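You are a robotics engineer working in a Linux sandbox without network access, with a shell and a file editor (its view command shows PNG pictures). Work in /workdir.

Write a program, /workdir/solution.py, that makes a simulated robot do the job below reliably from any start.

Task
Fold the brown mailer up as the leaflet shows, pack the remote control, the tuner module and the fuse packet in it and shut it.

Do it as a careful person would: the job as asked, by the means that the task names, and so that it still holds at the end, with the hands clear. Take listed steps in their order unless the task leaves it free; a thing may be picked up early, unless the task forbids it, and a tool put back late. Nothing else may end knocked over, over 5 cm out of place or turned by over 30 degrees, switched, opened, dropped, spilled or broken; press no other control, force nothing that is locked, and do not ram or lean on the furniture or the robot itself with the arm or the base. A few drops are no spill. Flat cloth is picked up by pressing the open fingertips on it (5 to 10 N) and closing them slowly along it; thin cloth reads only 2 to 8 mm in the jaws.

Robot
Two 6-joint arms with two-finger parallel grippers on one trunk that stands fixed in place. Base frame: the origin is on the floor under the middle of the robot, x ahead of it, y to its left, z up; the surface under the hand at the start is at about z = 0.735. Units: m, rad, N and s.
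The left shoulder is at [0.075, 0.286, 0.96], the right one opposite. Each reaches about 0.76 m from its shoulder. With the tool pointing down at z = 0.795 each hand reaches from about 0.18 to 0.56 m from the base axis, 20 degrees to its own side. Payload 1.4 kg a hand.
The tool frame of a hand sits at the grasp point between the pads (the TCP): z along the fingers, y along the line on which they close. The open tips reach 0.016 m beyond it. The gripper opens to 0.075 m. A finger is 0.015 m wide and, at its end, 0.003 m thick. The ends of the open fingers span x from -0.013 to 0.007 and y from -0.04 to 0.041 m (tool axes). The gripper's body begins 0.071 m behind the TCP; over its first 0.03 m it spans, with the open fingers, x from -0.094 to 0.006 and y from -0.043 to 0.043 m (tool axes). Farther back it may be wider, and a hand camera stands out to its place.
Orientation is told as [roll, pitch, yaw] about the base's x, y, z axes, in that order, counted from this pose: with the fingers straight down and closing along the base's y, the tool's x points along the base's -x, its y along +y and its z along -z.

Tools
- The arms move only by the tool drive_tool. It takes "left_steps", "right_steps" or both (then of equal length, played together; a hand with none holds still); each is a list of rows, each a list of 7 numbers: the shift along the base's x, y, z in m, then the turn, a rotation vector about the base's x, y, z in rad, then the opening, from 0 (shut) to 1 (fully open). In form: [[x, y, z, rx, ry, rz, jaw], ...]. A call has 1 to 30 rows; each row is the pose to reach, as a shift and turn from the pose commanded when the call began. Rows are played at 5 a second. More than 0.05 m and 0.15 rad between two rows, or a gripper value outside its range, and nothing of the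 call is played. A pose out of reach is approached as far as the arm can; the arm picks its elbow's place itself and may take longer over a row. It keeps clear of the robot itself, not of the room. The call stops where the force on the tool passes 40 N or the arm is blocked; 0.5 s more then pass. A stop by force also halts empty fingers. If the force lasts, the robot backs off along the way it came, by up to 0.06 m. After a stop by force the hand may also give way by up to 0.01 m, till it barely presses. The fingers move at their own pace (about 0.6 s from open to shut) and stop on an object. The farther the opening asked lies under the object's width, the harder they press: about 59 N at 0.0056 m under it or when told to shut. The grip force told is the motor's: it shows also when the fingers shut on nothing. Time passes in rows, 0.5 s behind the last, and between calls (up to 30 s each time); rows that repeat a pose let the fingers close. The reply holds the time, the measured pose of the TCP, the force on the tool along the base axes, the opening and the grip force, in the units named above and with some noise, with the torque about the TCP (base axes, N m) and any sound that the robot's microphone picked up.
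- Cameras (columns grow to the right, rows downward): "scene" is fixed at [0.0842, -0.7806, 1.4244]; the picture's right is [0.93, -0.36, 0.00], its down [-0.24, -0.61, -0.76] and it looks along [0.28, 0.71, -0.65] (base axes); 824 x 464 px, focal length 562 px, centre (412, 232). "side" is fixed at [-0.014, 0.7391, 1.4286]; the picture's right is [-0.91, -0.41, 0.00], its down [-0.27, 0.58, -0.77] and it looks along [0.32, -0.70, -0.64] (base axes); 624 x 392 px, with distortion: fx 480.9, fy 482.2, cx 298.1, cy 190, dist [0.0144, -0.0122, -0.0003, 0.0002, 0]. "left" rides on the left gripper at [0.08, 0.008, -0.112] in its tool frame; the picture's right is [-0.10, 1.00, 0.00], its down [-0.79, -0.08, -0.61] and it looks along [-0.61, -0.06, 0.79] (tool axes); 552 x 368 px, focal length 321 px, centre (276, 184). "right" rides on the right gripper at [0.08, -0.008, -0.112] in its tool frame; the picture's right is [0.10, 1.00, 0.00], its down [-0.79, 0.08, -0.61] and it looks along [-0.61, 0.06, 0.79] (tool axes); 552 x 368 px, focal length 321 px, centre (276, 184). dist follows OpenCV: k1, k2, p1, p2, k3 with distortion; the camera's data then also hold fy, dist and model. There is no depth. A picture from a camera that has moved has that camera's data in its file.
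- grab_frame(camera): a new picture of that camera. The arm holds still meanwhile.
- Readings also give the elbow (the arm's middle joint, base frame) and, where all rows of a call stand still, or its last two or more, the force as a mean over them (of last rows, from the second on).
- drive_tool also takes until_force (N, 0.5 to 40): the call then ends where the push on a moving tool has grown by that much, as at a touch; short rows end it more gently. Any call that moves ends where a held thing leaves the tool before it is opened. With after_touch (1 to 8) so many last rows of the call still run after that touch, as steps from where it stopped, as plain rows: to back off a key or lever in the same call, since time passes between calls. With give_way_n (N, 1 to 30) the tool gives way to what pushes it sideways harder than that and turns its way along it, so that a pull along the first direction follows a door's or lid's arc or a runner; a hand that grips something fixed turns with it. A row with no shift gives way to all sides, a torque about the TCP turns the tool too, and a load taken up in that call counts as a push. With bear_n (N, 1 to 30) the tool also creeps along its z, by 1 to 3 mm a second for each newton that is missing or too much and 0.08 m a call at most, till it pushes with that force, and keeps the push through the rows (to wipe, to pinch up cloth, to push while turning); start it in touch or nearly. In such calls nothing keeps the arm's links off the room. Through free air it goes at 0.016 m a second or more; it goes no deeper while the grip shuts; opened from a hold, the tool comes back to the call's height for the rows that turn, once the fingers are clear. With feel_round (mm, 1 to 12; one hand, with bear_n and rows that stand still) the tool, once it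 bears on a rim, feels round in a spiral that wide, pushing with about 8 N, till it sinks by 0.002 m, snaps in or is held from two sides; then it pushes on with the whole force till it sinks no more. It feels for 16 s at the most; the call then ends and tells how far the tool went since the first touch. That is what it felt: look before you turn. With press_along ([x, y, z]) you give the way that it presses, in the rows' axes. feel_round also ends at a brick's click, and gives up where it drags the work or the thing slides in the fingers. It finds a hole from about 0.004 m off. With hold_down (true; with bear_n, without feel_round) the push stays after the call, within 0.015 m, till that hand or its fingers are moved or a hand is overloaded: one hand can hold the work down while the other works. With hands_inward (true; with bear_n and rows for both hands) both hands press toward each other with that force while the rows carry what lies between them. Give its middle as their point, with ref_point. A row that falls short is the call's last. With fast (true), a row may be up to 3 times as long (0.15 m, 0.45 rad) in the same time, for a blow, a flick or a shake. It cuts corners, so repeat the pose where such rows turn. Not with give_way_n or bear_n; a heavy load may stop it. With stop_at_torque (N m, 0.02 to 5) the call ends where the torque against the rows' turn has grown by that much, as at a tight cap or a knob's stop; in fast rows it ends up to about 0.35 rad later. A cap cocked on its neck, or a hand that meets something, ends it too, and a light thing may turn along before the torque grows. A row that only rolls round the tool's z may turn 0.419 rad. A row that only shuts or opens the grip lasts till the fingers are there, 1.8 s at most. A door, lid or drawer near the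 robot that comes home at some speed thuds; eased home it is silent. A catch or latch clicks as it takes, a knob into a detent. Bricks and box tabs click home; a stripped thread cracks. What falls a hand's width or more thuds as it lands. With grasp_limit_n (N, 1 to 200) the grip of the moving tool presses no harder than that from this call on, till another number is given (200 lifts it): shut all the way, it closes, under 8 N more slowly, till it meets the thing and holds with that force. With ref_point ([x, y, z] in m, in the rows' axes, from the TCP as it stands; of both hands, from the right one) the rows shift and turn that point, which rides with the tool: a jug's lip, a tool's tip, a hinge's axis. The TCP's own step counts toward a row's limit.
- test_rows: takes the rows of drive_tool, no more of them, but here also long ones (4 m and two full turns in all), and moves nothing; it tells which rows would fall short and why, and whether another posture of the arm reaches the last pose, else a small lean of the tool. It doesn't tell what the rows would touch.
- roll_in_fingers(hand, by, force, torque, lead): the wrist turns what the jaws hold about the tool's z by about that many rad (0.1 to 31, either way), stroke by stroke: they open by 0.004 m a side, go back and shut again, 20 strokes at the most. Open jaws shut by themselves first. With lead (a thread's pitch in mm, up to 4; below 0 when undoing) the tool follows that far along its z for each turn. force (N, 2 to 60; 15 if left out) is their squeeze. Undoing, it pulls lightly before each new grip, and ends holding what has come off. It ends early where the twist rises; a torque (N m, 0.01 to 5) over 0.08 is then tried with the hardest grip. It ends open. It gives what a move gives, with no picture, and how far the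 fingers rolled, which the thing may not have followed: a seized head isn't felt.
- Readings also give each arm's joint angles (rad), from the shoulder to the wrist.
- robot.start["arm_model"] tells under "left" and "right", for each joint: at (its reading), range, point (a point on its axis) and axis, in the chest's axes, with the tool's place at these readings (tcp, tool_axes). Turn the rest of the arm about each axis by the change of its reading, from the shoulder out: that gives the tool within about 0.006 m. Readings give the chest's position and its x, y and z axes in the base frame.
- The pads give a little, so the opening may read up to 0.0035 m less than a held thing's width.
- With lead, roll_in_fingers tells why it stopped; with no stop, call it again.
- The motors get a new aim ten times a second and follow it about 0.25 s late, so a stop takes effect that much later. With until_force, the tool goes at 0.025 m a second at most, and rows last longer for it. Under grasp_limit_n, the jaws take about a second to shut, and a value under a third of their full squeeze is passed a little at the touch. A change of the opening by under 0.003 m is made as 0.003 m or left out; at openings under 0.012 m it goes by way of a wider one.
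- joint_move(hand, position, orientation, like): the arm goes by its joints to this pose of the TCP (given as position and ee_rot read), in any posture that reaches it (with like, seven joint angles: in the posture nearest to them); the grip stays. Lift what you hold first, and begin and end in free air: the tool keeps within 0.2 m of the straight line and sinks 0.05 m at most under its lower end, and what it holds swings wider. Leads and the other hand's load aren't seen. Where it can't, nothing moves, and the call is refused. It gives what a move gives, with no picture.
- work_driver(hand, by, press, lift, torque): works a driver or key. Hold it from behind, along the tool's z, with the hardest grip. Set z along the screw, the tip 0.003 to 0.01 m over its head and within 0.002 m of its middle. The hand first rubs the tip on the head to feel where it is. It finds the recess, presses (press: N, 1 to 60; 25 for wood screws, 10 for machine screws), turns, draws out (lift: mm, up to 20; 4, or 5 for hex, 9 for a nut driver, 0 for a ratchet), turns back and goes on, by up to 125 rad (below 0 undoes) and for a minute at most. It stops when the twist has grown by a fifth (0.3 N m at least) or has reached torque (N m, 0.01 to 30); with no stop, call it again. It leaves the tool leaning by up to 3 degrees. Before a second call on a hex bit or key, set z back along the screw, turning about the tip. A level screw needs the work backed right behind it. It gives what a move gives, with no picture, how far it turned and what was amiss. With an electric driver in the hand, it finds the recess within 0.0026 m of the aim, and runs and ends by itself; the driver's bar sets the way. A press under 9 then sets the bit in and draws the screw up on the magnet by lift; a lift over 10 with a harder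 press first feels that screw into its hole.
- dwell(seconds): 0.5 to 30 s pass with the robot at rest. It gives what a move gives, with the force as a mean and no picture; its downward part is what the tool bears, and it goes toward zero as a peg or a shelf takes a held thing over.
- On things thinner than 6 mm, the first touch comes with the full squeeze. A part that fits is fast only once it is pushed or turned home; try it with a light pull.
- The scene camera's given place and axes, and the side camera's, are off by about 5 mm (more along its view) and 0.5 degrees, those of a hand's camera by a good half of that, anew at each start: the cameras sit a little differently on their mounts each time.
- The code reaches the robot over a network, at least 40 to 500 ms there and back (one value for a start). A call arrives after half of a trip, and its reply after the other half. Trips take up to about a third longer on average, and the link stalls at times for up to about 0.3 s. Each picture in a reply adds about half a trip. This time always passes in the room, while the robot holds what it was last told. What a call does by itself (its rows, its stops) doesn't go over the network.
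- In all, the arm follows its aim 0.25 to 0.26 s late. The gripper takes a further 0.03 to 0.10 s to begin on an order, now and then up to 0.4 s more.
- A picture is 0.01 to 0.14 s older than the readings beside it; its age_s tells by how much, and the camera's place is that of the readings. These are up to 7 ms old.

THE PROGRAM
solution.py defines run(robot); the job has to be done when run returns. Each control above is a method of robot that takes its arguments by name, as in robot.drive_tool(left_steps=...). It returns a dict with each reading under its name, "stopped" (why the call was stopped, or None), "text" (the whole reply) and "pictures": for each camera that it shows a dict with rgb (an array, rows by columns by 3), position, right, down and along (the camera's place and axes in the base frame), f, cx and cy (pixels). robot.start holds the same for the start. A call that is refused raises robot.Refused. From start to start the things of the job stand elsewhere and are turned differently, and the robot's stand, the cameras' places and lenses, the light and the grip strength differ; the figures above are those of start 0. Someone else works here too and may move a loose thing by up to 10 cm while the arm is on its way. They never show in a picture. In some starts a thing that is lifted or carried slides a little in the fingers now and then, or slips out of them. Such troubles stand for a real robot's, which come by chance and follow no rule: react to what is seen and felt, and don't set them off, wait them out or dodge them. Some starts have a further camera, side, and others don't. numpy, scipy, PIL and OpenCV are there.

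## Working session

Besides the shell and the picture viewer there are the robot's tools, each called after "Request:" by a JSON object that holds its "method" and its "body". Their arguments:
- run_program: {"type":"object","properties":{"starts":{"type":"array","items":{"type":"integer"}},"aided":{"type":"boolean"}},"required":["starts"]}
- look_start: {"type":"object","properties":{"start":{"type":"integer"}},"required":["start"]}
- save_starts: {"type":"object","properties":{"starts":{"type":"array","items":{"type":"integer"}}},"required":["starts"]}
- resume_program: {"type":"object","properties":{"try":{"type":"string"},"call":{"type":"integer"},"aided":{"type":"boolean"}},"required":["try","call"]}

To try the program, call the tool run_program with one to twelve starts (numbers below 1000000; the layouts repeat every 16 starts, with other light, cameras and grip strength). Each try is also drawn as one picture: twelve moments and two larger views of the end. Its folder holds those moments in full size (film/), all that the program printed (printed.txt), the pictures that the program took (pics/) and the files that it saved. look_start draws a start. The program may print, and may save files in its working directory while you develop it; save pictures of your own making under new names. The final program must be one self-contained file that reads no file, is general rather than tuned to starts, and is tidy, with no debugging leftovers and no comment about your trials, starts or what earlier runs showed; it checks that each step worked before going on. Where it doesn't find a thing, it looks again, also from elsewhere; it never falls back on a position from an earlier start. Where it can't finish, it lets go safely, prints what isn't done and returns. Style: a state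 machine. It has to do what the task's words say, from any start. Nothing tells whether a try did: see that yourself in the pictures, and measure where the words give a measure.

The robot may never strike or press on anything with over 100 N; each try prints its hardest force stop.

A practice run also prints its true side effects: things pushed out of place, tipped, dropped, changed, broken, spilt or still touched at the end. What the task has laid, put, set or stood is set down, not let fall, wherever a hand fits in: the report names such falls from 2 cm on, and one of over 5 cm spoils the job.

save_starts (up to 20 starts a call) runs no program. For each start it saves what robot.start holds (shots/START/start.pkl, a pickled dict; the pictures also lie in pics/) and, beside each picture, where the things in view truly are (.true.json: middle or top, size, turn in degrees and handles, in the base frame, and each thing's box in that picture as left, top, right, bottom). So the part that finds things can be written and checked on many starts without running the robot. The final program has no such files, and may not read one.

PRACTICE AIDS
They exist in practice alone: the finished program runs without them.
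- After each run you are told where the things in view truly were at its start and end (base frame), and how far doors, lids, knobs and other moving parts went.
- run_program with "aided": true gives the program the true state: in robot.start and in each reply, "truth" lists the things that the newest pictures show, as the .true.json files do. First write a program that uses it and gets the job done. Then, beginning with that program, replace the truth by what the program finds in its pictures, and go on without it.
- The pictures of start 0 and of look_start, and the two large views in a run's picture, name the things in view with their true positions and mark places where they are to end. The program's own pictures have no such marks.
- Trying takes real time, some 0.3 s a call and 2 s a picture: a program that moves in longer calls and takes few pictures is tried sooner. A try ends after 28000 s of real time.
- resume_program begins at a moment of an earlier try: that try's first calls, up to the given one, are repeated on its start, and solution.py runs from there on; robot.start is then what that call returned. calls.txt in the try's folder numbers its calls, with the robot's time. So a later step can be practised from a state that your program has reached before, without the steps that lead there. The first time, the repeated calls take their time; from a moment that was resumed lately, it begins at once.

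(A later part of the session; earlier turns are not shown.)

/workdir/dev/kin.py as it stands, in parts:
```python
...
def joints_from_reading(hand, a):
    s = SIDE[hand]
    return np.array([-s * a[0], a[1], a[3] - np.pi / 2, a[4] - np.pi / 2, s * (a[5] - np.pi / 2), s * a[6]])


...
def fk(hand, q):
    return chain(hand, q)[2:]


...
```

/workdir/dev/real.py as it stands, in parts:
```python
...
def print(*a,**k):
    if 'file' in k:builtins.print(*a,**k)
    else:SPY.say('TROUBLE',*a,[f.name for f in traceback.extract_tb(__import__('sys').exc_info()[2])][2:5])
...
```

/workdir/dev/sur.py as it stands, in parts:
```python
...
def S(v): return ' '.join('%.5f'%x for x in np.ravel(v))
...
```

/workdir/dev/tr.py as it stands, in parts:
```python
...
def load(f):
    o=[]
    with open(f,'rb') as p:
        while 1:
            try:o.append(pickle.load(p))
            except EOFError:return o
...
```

```bash
cd /workdir/dev; python3 - <<'E'
from tr import *
np.set_printoptions(precision=3)
t=0
for n,k,r in load('../runs/046_start312/log.pkl'):
    if n=='note':continue
    t=r.get('t',t)
    if (431<t<444 or 464<t<480) and n!='grab_frame':
        x=[x for x in r.get('truth',[]) if x['name']=='tuner module'];R=fk('right',joints_from_reading('right',r['right_joint angles']))[1]
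        print('  %.1f'%t,n[:5],round(r['right_finger_gap']*1e3,1),r['right_gripper_force'],r['right_position'],'tilt%.0f'%np.degrees(np.arcsin(R[2,1])),x and (x[0]['centre'],x[0]['yaw'],x[0]['tilt']))
L=[x for x in load('../runs/046_start336/log.pkl') if x[0] in('drive_tool','joint_move')][-8:-2]
for n,k,r in L:
    q=joints_from_reading('left',r['left_joint angles']);S=np.array(k.get('left_steps',[[0]*7]));print(r['t'],n,list(k),q,len(S),S[0],r['left_position'],[l[:230] for l in r['text'].split('\n') if not l.startswith(('t:','left_','right_','chest'))])
E
sed -n 39,46p sur.py; cat kin.py | sed -n 1,115p | grep -n "def limbs" -A12
```

```text
  432.7 drive 75.1 0.0 [0.5764, -0.2785, 0.8036] tilt4 ([0.627, -0.281, 0.754], 179.0, 0)
  436.2 drive 38.9 0.0 [0.5753, -0.2782, 0.7897] tilt4 ([0.626, -0.281, 0.754], 179.0, 0)
  442.9 drive 38.9 0.0 [0.395, -0.2963, 0.9098] tilt0 ([0.626, -0.281, 0.754], 179.0, 0)
  443.7 drive 38.9 0.0 [0.3955, -0.2962, 0.9097] tilt-0 ([0.626, -0.281, 0.754], 179.0, 0)
  464.4 drive 74.8 0.1 [0.5998, -0.2592, 0.8237] tilt14 ([0.626, -0.281, 0.754], 179.0, 0)
  466.4 drive 74.8 0.1 [0.6222, -0.2788, 0.8041] tilt14 ([0.626, -0.281, 0.754], 179.0, 0)
  469.9 drive 38.9 0.0 [0.623, -0.2791, 0.789] tilt14 ([0.626, -0.28, 0.754], 179.0, 0)
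  476.5 drive 38.9 0.2 [0.3934, -0.2948, 0.9091] tilt0 ([0.626, -0.28, 0.754], 179.0, 0)
  477.3 drive 38.9 0.0 [0.3946, -0.2951, 0.9094] tilt0 ([0.626, -0.28, 0.754], 179.0, 0)
  479.6 drive 74.8 0.0 [0.3631, -0.2458, 0.9416] tilt1 ([0.626, -0.28, 0.754], 179.0, 0)
516.8 drive_tool ['left_steps', 'right_steps'] [-0.272 -0.354  0.665 -0.503  0.272 -1.311] 4 [-0.026 -0.02  -0.007 -0.01   0.024  0.04   0.5  ] [0.2865, 0.3258, 0.9692] ["left joints allow a turn about the tool's z of: [0.698, -3.665]", "right joints allow a turn about the tool's z of: [3.665, -0.698]"]
520.0 drive_tool ['left_steps', 'right_steps'] [-0.178  0.272  0.134 -0.656  0.255 -1.417] 6 [ 0.031 -0.007  0.006 -0.022 -0.024 -0.018  0.25 ] [0.4575, 0.3136, 0.9539] ["left joints allow a turn about the tool's z of: [0.524, -3.665]", "right joints allow a turn about the tool's z of: [3.665, -0.524]"]
523.2 drive_tool ['left_steps', 'right_steps'] [ 0.473  0.058  0.391 -0.786  0.084 -2.028] 6 [-0.011  0.045  0.007  0.001 -0.003 -0.054  1.   ] [0.3727, 0.5201, 0.9549] ["left joints allow a turn about the tool's z of: [0.0, -4.189]", "right joints allow a turn about the tool's z of: [4.189, 0.0]"]
526.8 drive_tool ['left_steps', 'right_steps'] [-0.272 -0.356  0.663 -0.503  0.269 -1.314] 7 [-0.011 -0.028 -0.    -0.011  0.039  0.04   1.   ] [0.2868, 0.3251, 0.9696] ["left joints allow a turn about the tool's z of: [0.698, -3.665]", "right joints allow a turn about the tool's z of: [3.665, -0.698]"]
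531.4 drive_tool ['right_steps'] [-0.272 -0.358  0.665 -0.503  0.269 -1.314] 1 [0 0 0 0 0 0 0] [0.2864, 0.3251, 0.9693] ["right joints allow a turn about the tool's z of: [3.491, -0.698]"]
532.9 drive_tool ['left_steps'] [-0.328  0.094  0.511 -0.812  0.281 -1.255] 5 [ 0.03  -0.011 -0.004 -0.016 -0.053  0.005  1.   ] [0.3839, 0.2806, 0.9126] ["left joints allow a turn about the tool's z of: [0.698, -3.491]"]
def balls(h,q):
    pts,ax,p,R=chain(h,q)
    return np.vstack([BALLS[:,:3]@R.T+p,pts[4],pts[4]+.07*ax[4],pts[3],.7*pts[3]+.3*pts[2]]),np.append(BALLS[:,3],[.04,.038,.045,.045])
def clearance(cmd):
    B={h:balls(h,cmd[h]) for h in HANDS};o={}
    for h,(P,r) in B.items():o[h+'-body']=min((np.hypot(np.maximum(P[:,0]-.14,0),np.maximum(abs(P[:,2]-.825)-.03,0))-r).min(),(np.hypot(P[:,0],P[:,1])-.06-r).min())
    (P,r),(Q,t)=B.values();o['arms']=(np.linalg.norm(P[:,None]-Q,axis=2)-r[:,None]-t).min()
    return o
```

```bash
cd /workdir/dev && ls && wc -l kin.py model.py vis.py fit.py things.py arm.py ops.py job.py
```

```text
all.sh
an.py
arm.py
ba.py
build.sh
cl.py
dbg.py
df.py
dp.py
dry.py
ds.py
dv.py
ed.py
em.py
em2.py
et.py
et2.py
et3.py
ev.py
exp1.py
exp2.py
exp3.py
exp4.py
exp5.py
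exp6.py
exp7.py
exp8.py
fake.py
film.py
fit.py
fit0.pkl
fit0.py
fit1.pkl
flip.py
fr.py
frc.py
inj.py
inj2.py
job.py
k1.py
kin.py
lg.sh
many.sh
mk.py
model.py
mos.png
mosaic.py
mot0.py
mv.py
neg.py
neg2.py
old031
old036
old038
old039
old040
old042
old044
ops.py
pp.py
pr.py
pv.py
real.py
rg.py
rp.py
runner.py
s1.py
s2.py
seq.py
sm.py
st.py
stand.py
stops.py
sur.py
tab.py
things.py
tips.py
tl.py
tr.py
tr2.py
tv.py
tv2.py
vis.py
  113 kin.py
   47 model.py
  184 vis.py
  205 fit.py
   58 things.py
  329 arm.py
  740 ops.py
  207 job.py
 1883 total
```

```bash
cd /workdir/dev && mkdir -p old046 && cp kin.py model.py vis.py fit.py things.py arm.py ops.py job.py old046/ && python3 mk.py final && cat kin.py arm.py
```

```text
"""Folds a flat mailer into a box with two arms, packs three things in it and shuts it.

The arms and cameras are first measured against the flat blank. From then on a hinged model of the mailer is fitted
to the pictures after each step, and the hands' waypoints are given in the mailer's frame. Job is the state machine.
"""
import re

import cv2
import numpy as np
from scipy.ndimage import gaussian_filter1d
from scipy.optimize import least_squares
from scipy.spatial.transform import Rotation as Rot

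# ---------------------------------------------------------------- the arms' geometry
HANDS = ("left", "right")
SIDE = {"left": 1.0, "right": -1.0}
DOWN = np.diag([-1.0, 1.0, -1.0])
WRIST_TO_TCP = np.array([0.044, 0.0, 0.1663])
Q_LOW = np.array([-2.58, -1.535, -1.15, -3.106, -1.535, -2.059])
Q_HIGH = np.array([2.58, 2.059, 1.483, -0.035, 1.535, 2.059])


def rx(a):
    c, s = np.cos(a), np.sin(a)
    return np.array([[1, 0, 0], [0, c, -s], [0, s, c]])


def ry(a):
    c, s = np.cos(a), np.sin(a)
    return np.array([[c, 0, s], [0, 1, 0], [-s, 0, c]])


def rz(a):
    c, s = np.cos(a), np.sin(a)
    return np.array([[c, -s, 0], [s, c, 0], [0, 0, 1]])


def rexp(v):
    """Rotation matrix of a rotation vector."""
    return cv2.Rodrigues(np.asarray(v, float))[0]


def rlog(R):
    """Rotation vector of a rotation matrix."""
    v = np.array([R[2, 1] - R[1, 2], R[0, 2] - R[2, 0], R[1, 0] - R[0, 1]]) / 2
    sine = np.linalg.norm(v)
    return v * np.arctan2(sine, (np.trace(R) - 1) / 2) / sine if sine > 1e-12 else v


def unit(v):
    v = np.asarray(v, float)
    return v / np.linalg.norm(v)


def joints_from_reading(hand, a):
    s = SIDE[hand]
    return np.array([-s * a[0], a[1], a[3] - np.pi / 2, a[4] - np.pi / 2, s * (a[5] - np.pi / 2), s * a[6]])


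def chain(hand, q):
    """Points and axes of the six joints, and the tool's position and axes."""
    R1 = rz(q[0])
    p1 = np.array([0.06, 0.3 * SIDE[hand], 0.96])
    p2 = p1 + 0.02 * R1[:, 0]
    p3 = p2 + R1 @ ry(q[1]) @ [0, 0, 0.264]
    p4 = p3 + R1 @ ry(q[1] + q[2]) @ [0.245, 0, 0.06]
    R4 = R1 @ ry(q[1] + q[2] + q[3])
    p5 = p4 - 0.074 * R4[:, 2]
    R5 = R4 @ rx(q[4])
    R = R5 @ rz(q[5]) @ DOWN
    axes = np.array([R1[:, 2], R1[:, 1], R1[:, 1], R1[:, 1], R4[:, 0], R5[:, 2]])
    return np.array([p1, p2, p3, p4, p5, p5]), axes, p5 + R @ WRIST_TO_TCP, R


def fk(hand, q):
    return chain(hand, q)[2:]


def ik(hand, p, R):
    """Joint angles for a TCP pose, or None where the arm is too short for it."""
    w = p - R @ WRIST_TO_TCP - [0.06, 0.3 * SIDE[hand], 0.96]
    q1 = np.arctan2(w[1], w[0])
    M = rz(-q1) @ R @ DOWN
    q5 = -np.arcsin(np.clip(M[1, 2], -1, 1))
    pitch = np.arctan2(M[0, 2], M[2, 2])
    q6 = np.arctan2(M[1, 0], M[1, 1])
    r = np.hypot(w[0], w[1]) - 0.02 + 0.074 * np.sin(pitch)
    z = w[2] + 0.074 * np.cos(pitch)
    upper, fore, d = 0.264, np.hypot(0.245, 0.06), np.hypot(r, z)
    if not 0.1 < d < upper + fore - 0.002:
        return None
    bend = np.arccos((d * d - upper ** 2 - fore ** 2) / (2 * upper * fore))
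    q2 = np.arctan2(r, z) - np.arctan2(fore * np.sin(bend), upper + fore * np.cos(bend))
    q3 = bend - np.arctan2(0.245, 0.06)
    return np.array([q1, q2, q3, pitch - q2 - q3, q5, q6])


def gravity_torque(points, axes, R):
    """Torque of the arm's own weight about each joint."""
    links = ((1.47, (points[1] + points[2]) / 2), (0.98, (points[2] + points[3]) / 2),
             (0.47, 0.3 * points[3] + 0.7 * points[4]), (0.9, points[4] + 0.06 * R[:, 2]))
    torque = np.zeros(6)
    for j in range(1, 5):
        lever = sum(m * (c - points[j]) for m, c in links[j - 1:])
        torque[j] = 9.81 * (lever[0] * axes[j, 1] - lever[1] * axes[j, 0])
    return torque


def tool(z, x):
    """Tool axes with the fingers along z and the camera's side toward x."""
    z = unit(z)
    x = unit(np.asarray(x, float) - z * np.dot(x, z))
    return np.array([x, np.cross(z, x), z]).T


# ---------------------------------------------------------------- the arms
STIFFNESS = np.array([80.0, 80.0, 80.0, 10.0, 10.0, 10.0])
PLAY = np.array([0.007, 0.009, 0.009, 0.023, 0.018, 0.018])
PLAY_PER_LOAD = np.array([0, 0.0021, 0.0021, 0, 0, 0])
LAG = np.array([0, 0, 0, 0.42, 0.42, 0.42])
BACKLASH = 0.0022
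MOST_ROWS = 30
MIRROR = np.array([1, -1, 1])
TIP = np.array([0.0, 0.0, 0.015])
HAND_BALLS = 1e-3 * np.array([(0, 1, 8, 8), (-5, 2, -16, 13), (-17, 6, -48, 22), (-9, 40, -82, 24), (-72, 28, -84, 24)])
ERROR_SPREAD = np.array([0.008, 0.012, 0.012, 0.06, 0.04, 0.04, 0.03, 0.03, 0.012] + [0.004] * 3 + [0.005] * 3)


class Trouble(Exception):
    """A step cannot go on as planned."""


def listed(hands):
    return [hands] if hands in HANDS else list(hands)


def row_size(hand, a, b):
    """The step between two commands, as a share of the longest row allowed."""
    (p0, R0), (p1, R1) = fk(hand, a), fk(hand, b)
    return max(np.linalg.norm(p1 - p0) / 0.048, np.linalg.norm(rlog(R1 @ R0.T)) / 0.146)


class Way:
    """A waypoint of the fingertips in the mailer's frame, with the force and torque that they exert there.

    Place, axes and opening carry over where left out. With swing the joints turn evenly, else the tips go straight.
    """

    def __init__(self, p=None, R=None, gap=None, force=(0, 0, 0), torque=(0, 0, 0), speed=0.12, swing=False, rows=1):
        self.p, self.R, self.gap, self.load = p, R, gap, np.array([force, torque], float)
        self.speed, self.swing, self.rows = speed, swing, rows

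    def mirrored(self):
        return Way(None if self.p is None else self.p * MIRROR,
                   None if self.R is None else self.R * np.outer(MIRROR, MIRROR),
                   self.gap, self.load[0] * MIRROR, -self.load[1] * MIRROR, self.speed, self.swing, self.rows)


class Arm:
    """One arm: the errors of its readings, and the commands that bring the fingertips where they are wanted."""

    def __init__(self, hand, start):
        self.hand, self.side = hand, SIDE[hand]
        self.errors, self.misfit, self.sights, self.mount_seen = np.zeros(15), 0.0, [], None
        self.parked = self.unsure = False
        self.read(start)
        self.restart(self.q)
        self.gap = self.gap_read
        p, R = fk(hand, self.q)
        view = View(start["pictures"][hand])
        self.mount_p, self.mount_R = R.T @ (view.C - p), R.T @ view.R

    def read(self, reply):
        self.q = joints_from_reading(self.hand, reply[self.hand + "_joint angles"])
        self.gap_read, self.squeeze = reply[self.hand + "_finger_gap"], reply[self.hand + "_gripper_force"]

    def restart(self, q):
        self.command = self.wanted = self.aim = q
        self.heading, self.strain, self.load = np.zeros(6), np.zeros(6), np.zeros((2, 3))

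    def tcp(self, q, errors=None):
        errors = self.errors if errors is None else errors
        p, R = fk(self.hand, q + errors[:6])
        return p + errors[6:9], R

    def tip(self, q=None):
        p, R = self.tcp(self.q - BACKLASH * self.heading if q is None else q)
        return p + R @ TIP, R

    def solve(self, p, R, margin=0.03):
        """Joint readings at which the fingertips truly have this pose, or None if they are out of range."""
        q = ik(self.hand, p - R @ TIP - self.errors[6:9], R)
        if q is None:
            return None
        q = q - self.errors[:6]
        return q if np.all(q > Q_LOW + margin) and np.all(q < Q_HIGH - margin) else None

    def balls(self, q, gap):
        """The centres and radii of balls that fill out the arm and its hand."""
        joints, axes, p, R = chain(self.hand, q + self.errors[:6])
        rods = limbs(joints, axes, p, R)
        hand = HAND_BALLS[:, :3] + np.outer(HAND_BALLS[:, 2] > -0.06, [0, gap / 2, 0])
        centres = [np.linspace(a, b, 6) for a, b, _ in rods] + [p + hand @ R.T, p + hand * MIRROR @ R.T]
        radii = np.append(np.repeat([radius for _, _, radius in rods], 6), np.tile(HAND_BALLS[:, 3], 2))
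        return np.vstack(centres) + self.errors[6:9], radii

    def camera(self, q, errors):
        p, R = self.tcp(q, errors)
        return p + R @ (self.mount_p + errors[9:12]), R @ rexp(errors[12:]) @ self.mount_R

    def learn(self, view, info):
        """Refits the errors of the readings with one more measured place of the hand's camera."""
        spread = np.linalg.inv(info) + np.diag(np.repeat([0.0012, 0.004], 3) ** 2)
        self.sights.append((view.q, view.C, view.R, np.linalg.cholesky(np.linalg.inv(spread)).T))
        self.refit()

    def refit(self):
        def misses(errors):
            out = [errors / ERROR_SPREAD]
            if self.mount_seen is not None:
                out.append((self.mount_p + errors[9:12] - self.mount_seen) / 0.0007)
            for q, C, R, weight in self.sights:
                C_model, R_model = self.camera(q, errors)
                out.append(weight @ np.append(C_model - C, rlog(R_model @ R.T)))
            return np.concatenate(out)

        fit = least_squares(misses, self.errors, x_scale=ERROR_SPREAD, loss="soft_l1", f_scale=2.5, max_nfev=8)
        self.errors, self.misfit = fit.x, fit.cost

    def lead(self, q, load):
        """The command that brings the soft, rubbing joints to q while the fingertips exert a force and a torque."""
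        step = q - self.aim
        self.heading = np.clip(self.heading + step / 0.002, -1, 1)
        self.aim, self.load = q, load
        points, axes, p, R = chain(self.hand, q + self.errors[:6])
        push = ((np.cross(p + R @ TIP - points, load[0]) + load[1]) * axes).sum(1)
        play = PLAY + BACKLASH + PLAY_PER_LOAD * np.abs(push - gravity_torque(points, axes, R))
        self.strain = push / STIFFNESS
        return np.clip(q + play * self.heading + LAG * step + self.strain, Q_LOW + 0.012, Q_HIGH - 0.012)

    def row(self, step):
        (p0, R0), (p, R) = fk(self.hand, self.command), fk(self.hand, step[:6])
        return [*(p - p0).tolist(), *rlog(R @ R0.T).tolist(), float(np.clip(step[6] / 0.075, 0, 1))]


class Rig:
    """Both arms and the cameras, worked in the frame of the mailer, which is mirrored for the right hand."""

    def __init__(self, robot):
        self.robot = robot
        self.arms = {hand: Arm(hand, robot.start) for hand in HANDS}
        self.pose, self.board = np.zeros(3), None
        self.fixed = {name: None for name in robot.start["pictures"] if name not in HANDS}
        self.greys = {}
        self.heard = ""

    def take(self, reply):
        for arm in self.arms.values():
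            arm.read(reply)
        self.heard += reply["text"]
        return reply

    def resync(self, hand):
        """Gives the arm a known command again, at the place where it stands."""
        arm = self.arms[hand]
        p, R = fk(hand, np.clip(arm.q, Q_LOW + 0.06, Q_HIGH - 0.06))
        self.take(self.robot.joint_move(hand=hand, position=p.tolist(),
                                        orientation=Rot.from_matrix(R @ DOWN).as_euler("xyz").tolist()))
        arm.restart(ik(hand, p, R))
        arm.unsure = False

    def own(self, hand, p, R):
        """A place and axes of the robot's frame as a hand's waypoints give them."""
        (origin, B), m = place(self.pose), MIRROR ** (hand == "right")
        return B.T @ (p - origin) * m, B.T @ R * np.outer(m, m)

    def at(self, hand, aimed=False):
        """Place and axes of a hand's fingertips, as read or as last aimed."""
        arm = self.arms[hand]
        return self.own(hand, *arm.tip(arm.aim if aimed else None))

    def posture(self, hand, way, margin=0.06):
        """The joints at a waypoint, or None if it is out of reach."""
        (origin, B), way = place(self.pose), way if hand == "left" else way.mirrored()
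        return self.arms[hand].solve(B @ way.p + origin, B @ way.R, margin)

    def reaches(self, hand, *ways, margin=0.06):
        return all(self.posture(hand, way, margin) is not None for way in ways)

    def stretch(self, arm, way, state):
        """The straight piece from state to a waypoint: its rows needed, its sampler and its end."""
        origin, B = place(self.pose)
        q0, load0, gap0 = state
        p0, R0 = arm.tip(q0)
        p1 = p0 if way.p is None else B @ way.p + origin
        R1 = R0 if way.R is None else B @ way.R
        if way.swing:
            outward = unit(p1 - chain(arm.hand, q0)[0][0])
            nearby = p1 + np.outer((0, -0.008, 0.008, -0.016, 0.016, -0.024, -0.032), outward)
            p1 = next((p for p in nearby if arm.solve(p, R1, -0.06) is not None), p1)
        load1, gap1, turn = way.load @ B.T, gap0 if way.gap is None else way.gap, rlog(R1 @ R0.T)

        def joints(u):
            q = arm.solve(p0 + u * (p1 - p0), rexp(u * turn) @ R0, -0.1)
            if q is None:
                raise Trouble(f"the {arm.hand} hand does not reach {np.round(p1, 3)}")
            return q

        q1 = joints(1)

        def sampler(u):
            q = q0 + u * (q1 - q0) if way.swing else joints(u)
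            return q, load0 + u * (load1 - load0), gap0 + u * (gap1 - gap0)

        rows = max(way.rows, 5 * np.linalg.norm(p1 - p0) / way.speed, np.linalg.norm(turn) / 0.135)
        return int(np.ceil(rows)), sampler, (q1, load1, gap1)

    def sample(self, ways):
        """Joints, load and opening of each hand, row by row along its waypoints."""
        ways = {self.arms[hand]: [way if hand == "left" else way.mirrored() for way in ways[hand]] for hand in ways}
        states, samples = [(arm.aim, arm.load, arm.gap) for arm in ways], []
        for together in zip(*ways.values()):
            rows, samplers, states = zip(*map(self.stretch, ways, together, states))
            samples += [[sampler((i + 1) / max(rows)) for sampler in samplers] for i in range(max(rows))]
        return samples

    def go(self, hands, *ways):
        """Takes one hand or both through the same waypoints."""
        self.move(dict.fromkeys(listed(hands), ways))

    def move(self, ways):
        """Takes each hand through its own waypoints; the hands pass theirs together."""
        arms, samples, plan = [self.arms[hand] for hand in ways], self.sample(ways), []
        for sample in samples + samples[-1:]:
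            for arm, (q, load, gap) in zip(arms, sample):
                arm.wanted, arm.gap, arm.parked = arm.lead(q, load), gap, False
            plan.append([[*arm.wanted, arm.gap, *arm.strain * (arm in arms)] for arm in self.arms.values()])
        self.play(np.array(plan), arms)

    def play(self, plan, moving):
        """Sends a plan's rows, which hold each arm's command, opening and the part of the command that makes it press.

        A stop unloads both arms, which then take up their plan gently; after a hard stop they press a tenth less.
        """
        def step_from(joints):
            return np.hstack([joints, plan[0, :, 6:]])

        arms, stops, single = list(self.arms.values()), 0, 0
        while len(plan):
            rows, last = [], step_from([arm.command for arm in arms])
            for step in plan:
                n = 1 + int(max(row_size(arm.hand, a[:6], b[:6]) for arm, a, b in zip(arms, last, step)))
                rows += list(np.linspace(last, step, n + 1)[1:])
                last = step
            plan, steps, count = np.array(rows), {}, 1 if single > 0 else MOST_ROWS
            for j, arm in enumerate(arms):
                if arm in moving or not np.allclose(arm.command, arm.wanted):
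                    steps[arm.hand + "_steps"] = [arm.row(row) for row in plan[:count, j]]
            reply = self.take(self.robot.drive_tool(**steps))
            why = reply["stopped"]
            for arm, row in zip(arms, plan[:count][-1]):
                arm.command = row[:6]
                if why or arm.hand + " hand out of reach" in reply["text"]:
                    arm.command, arm.unsure = arm.q, True
            if not why:
                plan, single = plan[count:], single - 1
                continue
            hard, single = "left the tool" not in why, 7 * ("blocked" in why)
            stops += 3 if hard else 1
            if stops >= 8:
                for arm in moving:
                    arm.restart(arm.q)
                raise Trouble(why.split(";")[0])
            plan = plan[min(int(re.search(r"row (\d+)", why + " row 1")[1]), len(plan)) - 1:]
            plan[..., :6] -= 0.1 * hard * plan[..., 7:]
            ramp = np.linspace(step_from([arm.q for arm in arms]), plan[0], max(single, 3) + 1)
            ramp[..., 7:] = 0
            plan = np.concatenate([ramp[1:-1], plan])

    def look(self, camera):
        """A new picture, with its camera where it truly is and the robot's own parts hidden."""
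        view = View(self.robot.grab_frame(camera=camera)["pictures"][camera])
        view.grey, view.board = self.greys.get(camera), self.board
        view.loose = (0.0015, 0.006) if camera in HANDS else (0.001, 0.001)
        if camera in HANDS:
            arm = self.arms[camera]
            R = view.R @ arm.mount_R.T
            q = ik(camera, view.C - R @ arm.mount_p, R)
            arm.q = arm.q if q is None else q
            view.q = arm.q - BACKLASH * arm.heading
            view.C, view.R = arm.camera(view.q, arm.errors)
        elif self.fixed[camera]:
            view.C, view.R = self.fixed[camera]
        for hand, arm in self.arms.items():
            joints, axes, p, R = chain(hand, arm.q + arm.errors[:6])
            joints, p = joints + arm.errors[6:9], p + arm.errors[6:9]
            view.hide_gripper(p, R, arm.gap_read, 3 if hand != camera else 24 if arm.mount_seen is None else 6)
            if hand != camera:
                view.hide_arm(joints, axes, p, R)
        return view

    def calibrate(self):
        """Finds the flat blank and measures the arms and the cameras against it. Tells whether that worked."""
        for hand, arm in self.arms.items():
            arm.sights, arm.mount_seen = [], None
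            self.resync(hand)
        self.pose = search_blank(self.look("scene"), (0.4, 0), 0.25, np.radians(np.arange(-24, 25, 3)))
        origin, B = place(self.pose)
        self.board = BOARD @ B.T + origin
        back = np.array([0.36 - self.pose[0], -self.pose[1], 0])
        seen = {hand: [] for hand in HANDS}
        for p, z, x in (((0.0, 0.14, 0.17), (0.1, -0.15, -1), (-1, 0.7, 0)),
                        ((-0.02, 0.10, 0.11), (0.0, -0.8, -1), (-1, 0, 0)),
                        ((0.08, 0.11, 0.11), (0.5, -0.5, -1), (-0.4, 1, 0)),
                        ((0.03, 0.15, 0.12), (-0.05, -0.2, -1), (0.3, 1, 0)),
                        ((-0.05, 0.21, 0.18), (0.15, -0.35, -1), (-0.4, 1, 0))):
            spots = {"left": p + 0.6 * back, "right": p + 0.6 * MIRROR * back}
            self.move({hand: [Way(spots[hand], tool(z, x), 0.075, speed=0.22, swing=True)] for hand in HANDS})
            for hand, arm in self.arms.items():
                view = self.look(hand)
                seen[hand].append(view)
                if len(arm.sights) < 2:
                    found = search_blank(view, self.pose[:2], 0.08, self.pose[2] + np.radians(np.arange(-9, 10, 3)))
                    (o1, B1), (o0, B0) = place(found), place(self.pose)
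                    view.C, view.R = B0 @ B1.T @ (view.C - o1) + o0, B0 @ B1.T @ view.R
                info = fit_camera(view, self.pose, (24, 16, 10, 6, 4, 3, 2, 2))
                if info is not None:
                    arm.learn(view, info)
                    self.greys[hand] = board_tint(view, self.pose)
        for hand, arm in self.arms.items():
            arm.mount_seen = find_tips(seen[hand], arm.mount_p, arm.mount_R)
            arm.refit()
        for camera in self.fixed:
            view = self.look(camera)
            if fit_camera(view, self.pose, (12, 8, 6, 4, 3, 2, 2), (0.008, 0.012)) is not None:
                self.fixed[camera], self.greys[camera] = (view.C, view.R), board_tint(view, self.pose)
        return all(len(arm.sights) > 2 and arm.mount_seen is not None and arm.misfit < 40 for arm in self.arms.values())

    def views(self, hands=()):
        """Pictures from the fixed cameras, the parked hands and these hands."""
        cameras = [name for name in self.greys if name not in HANDS or name in hands or self.arms[name].parked]
        return [self.look(camera) for camera in cameras]
```

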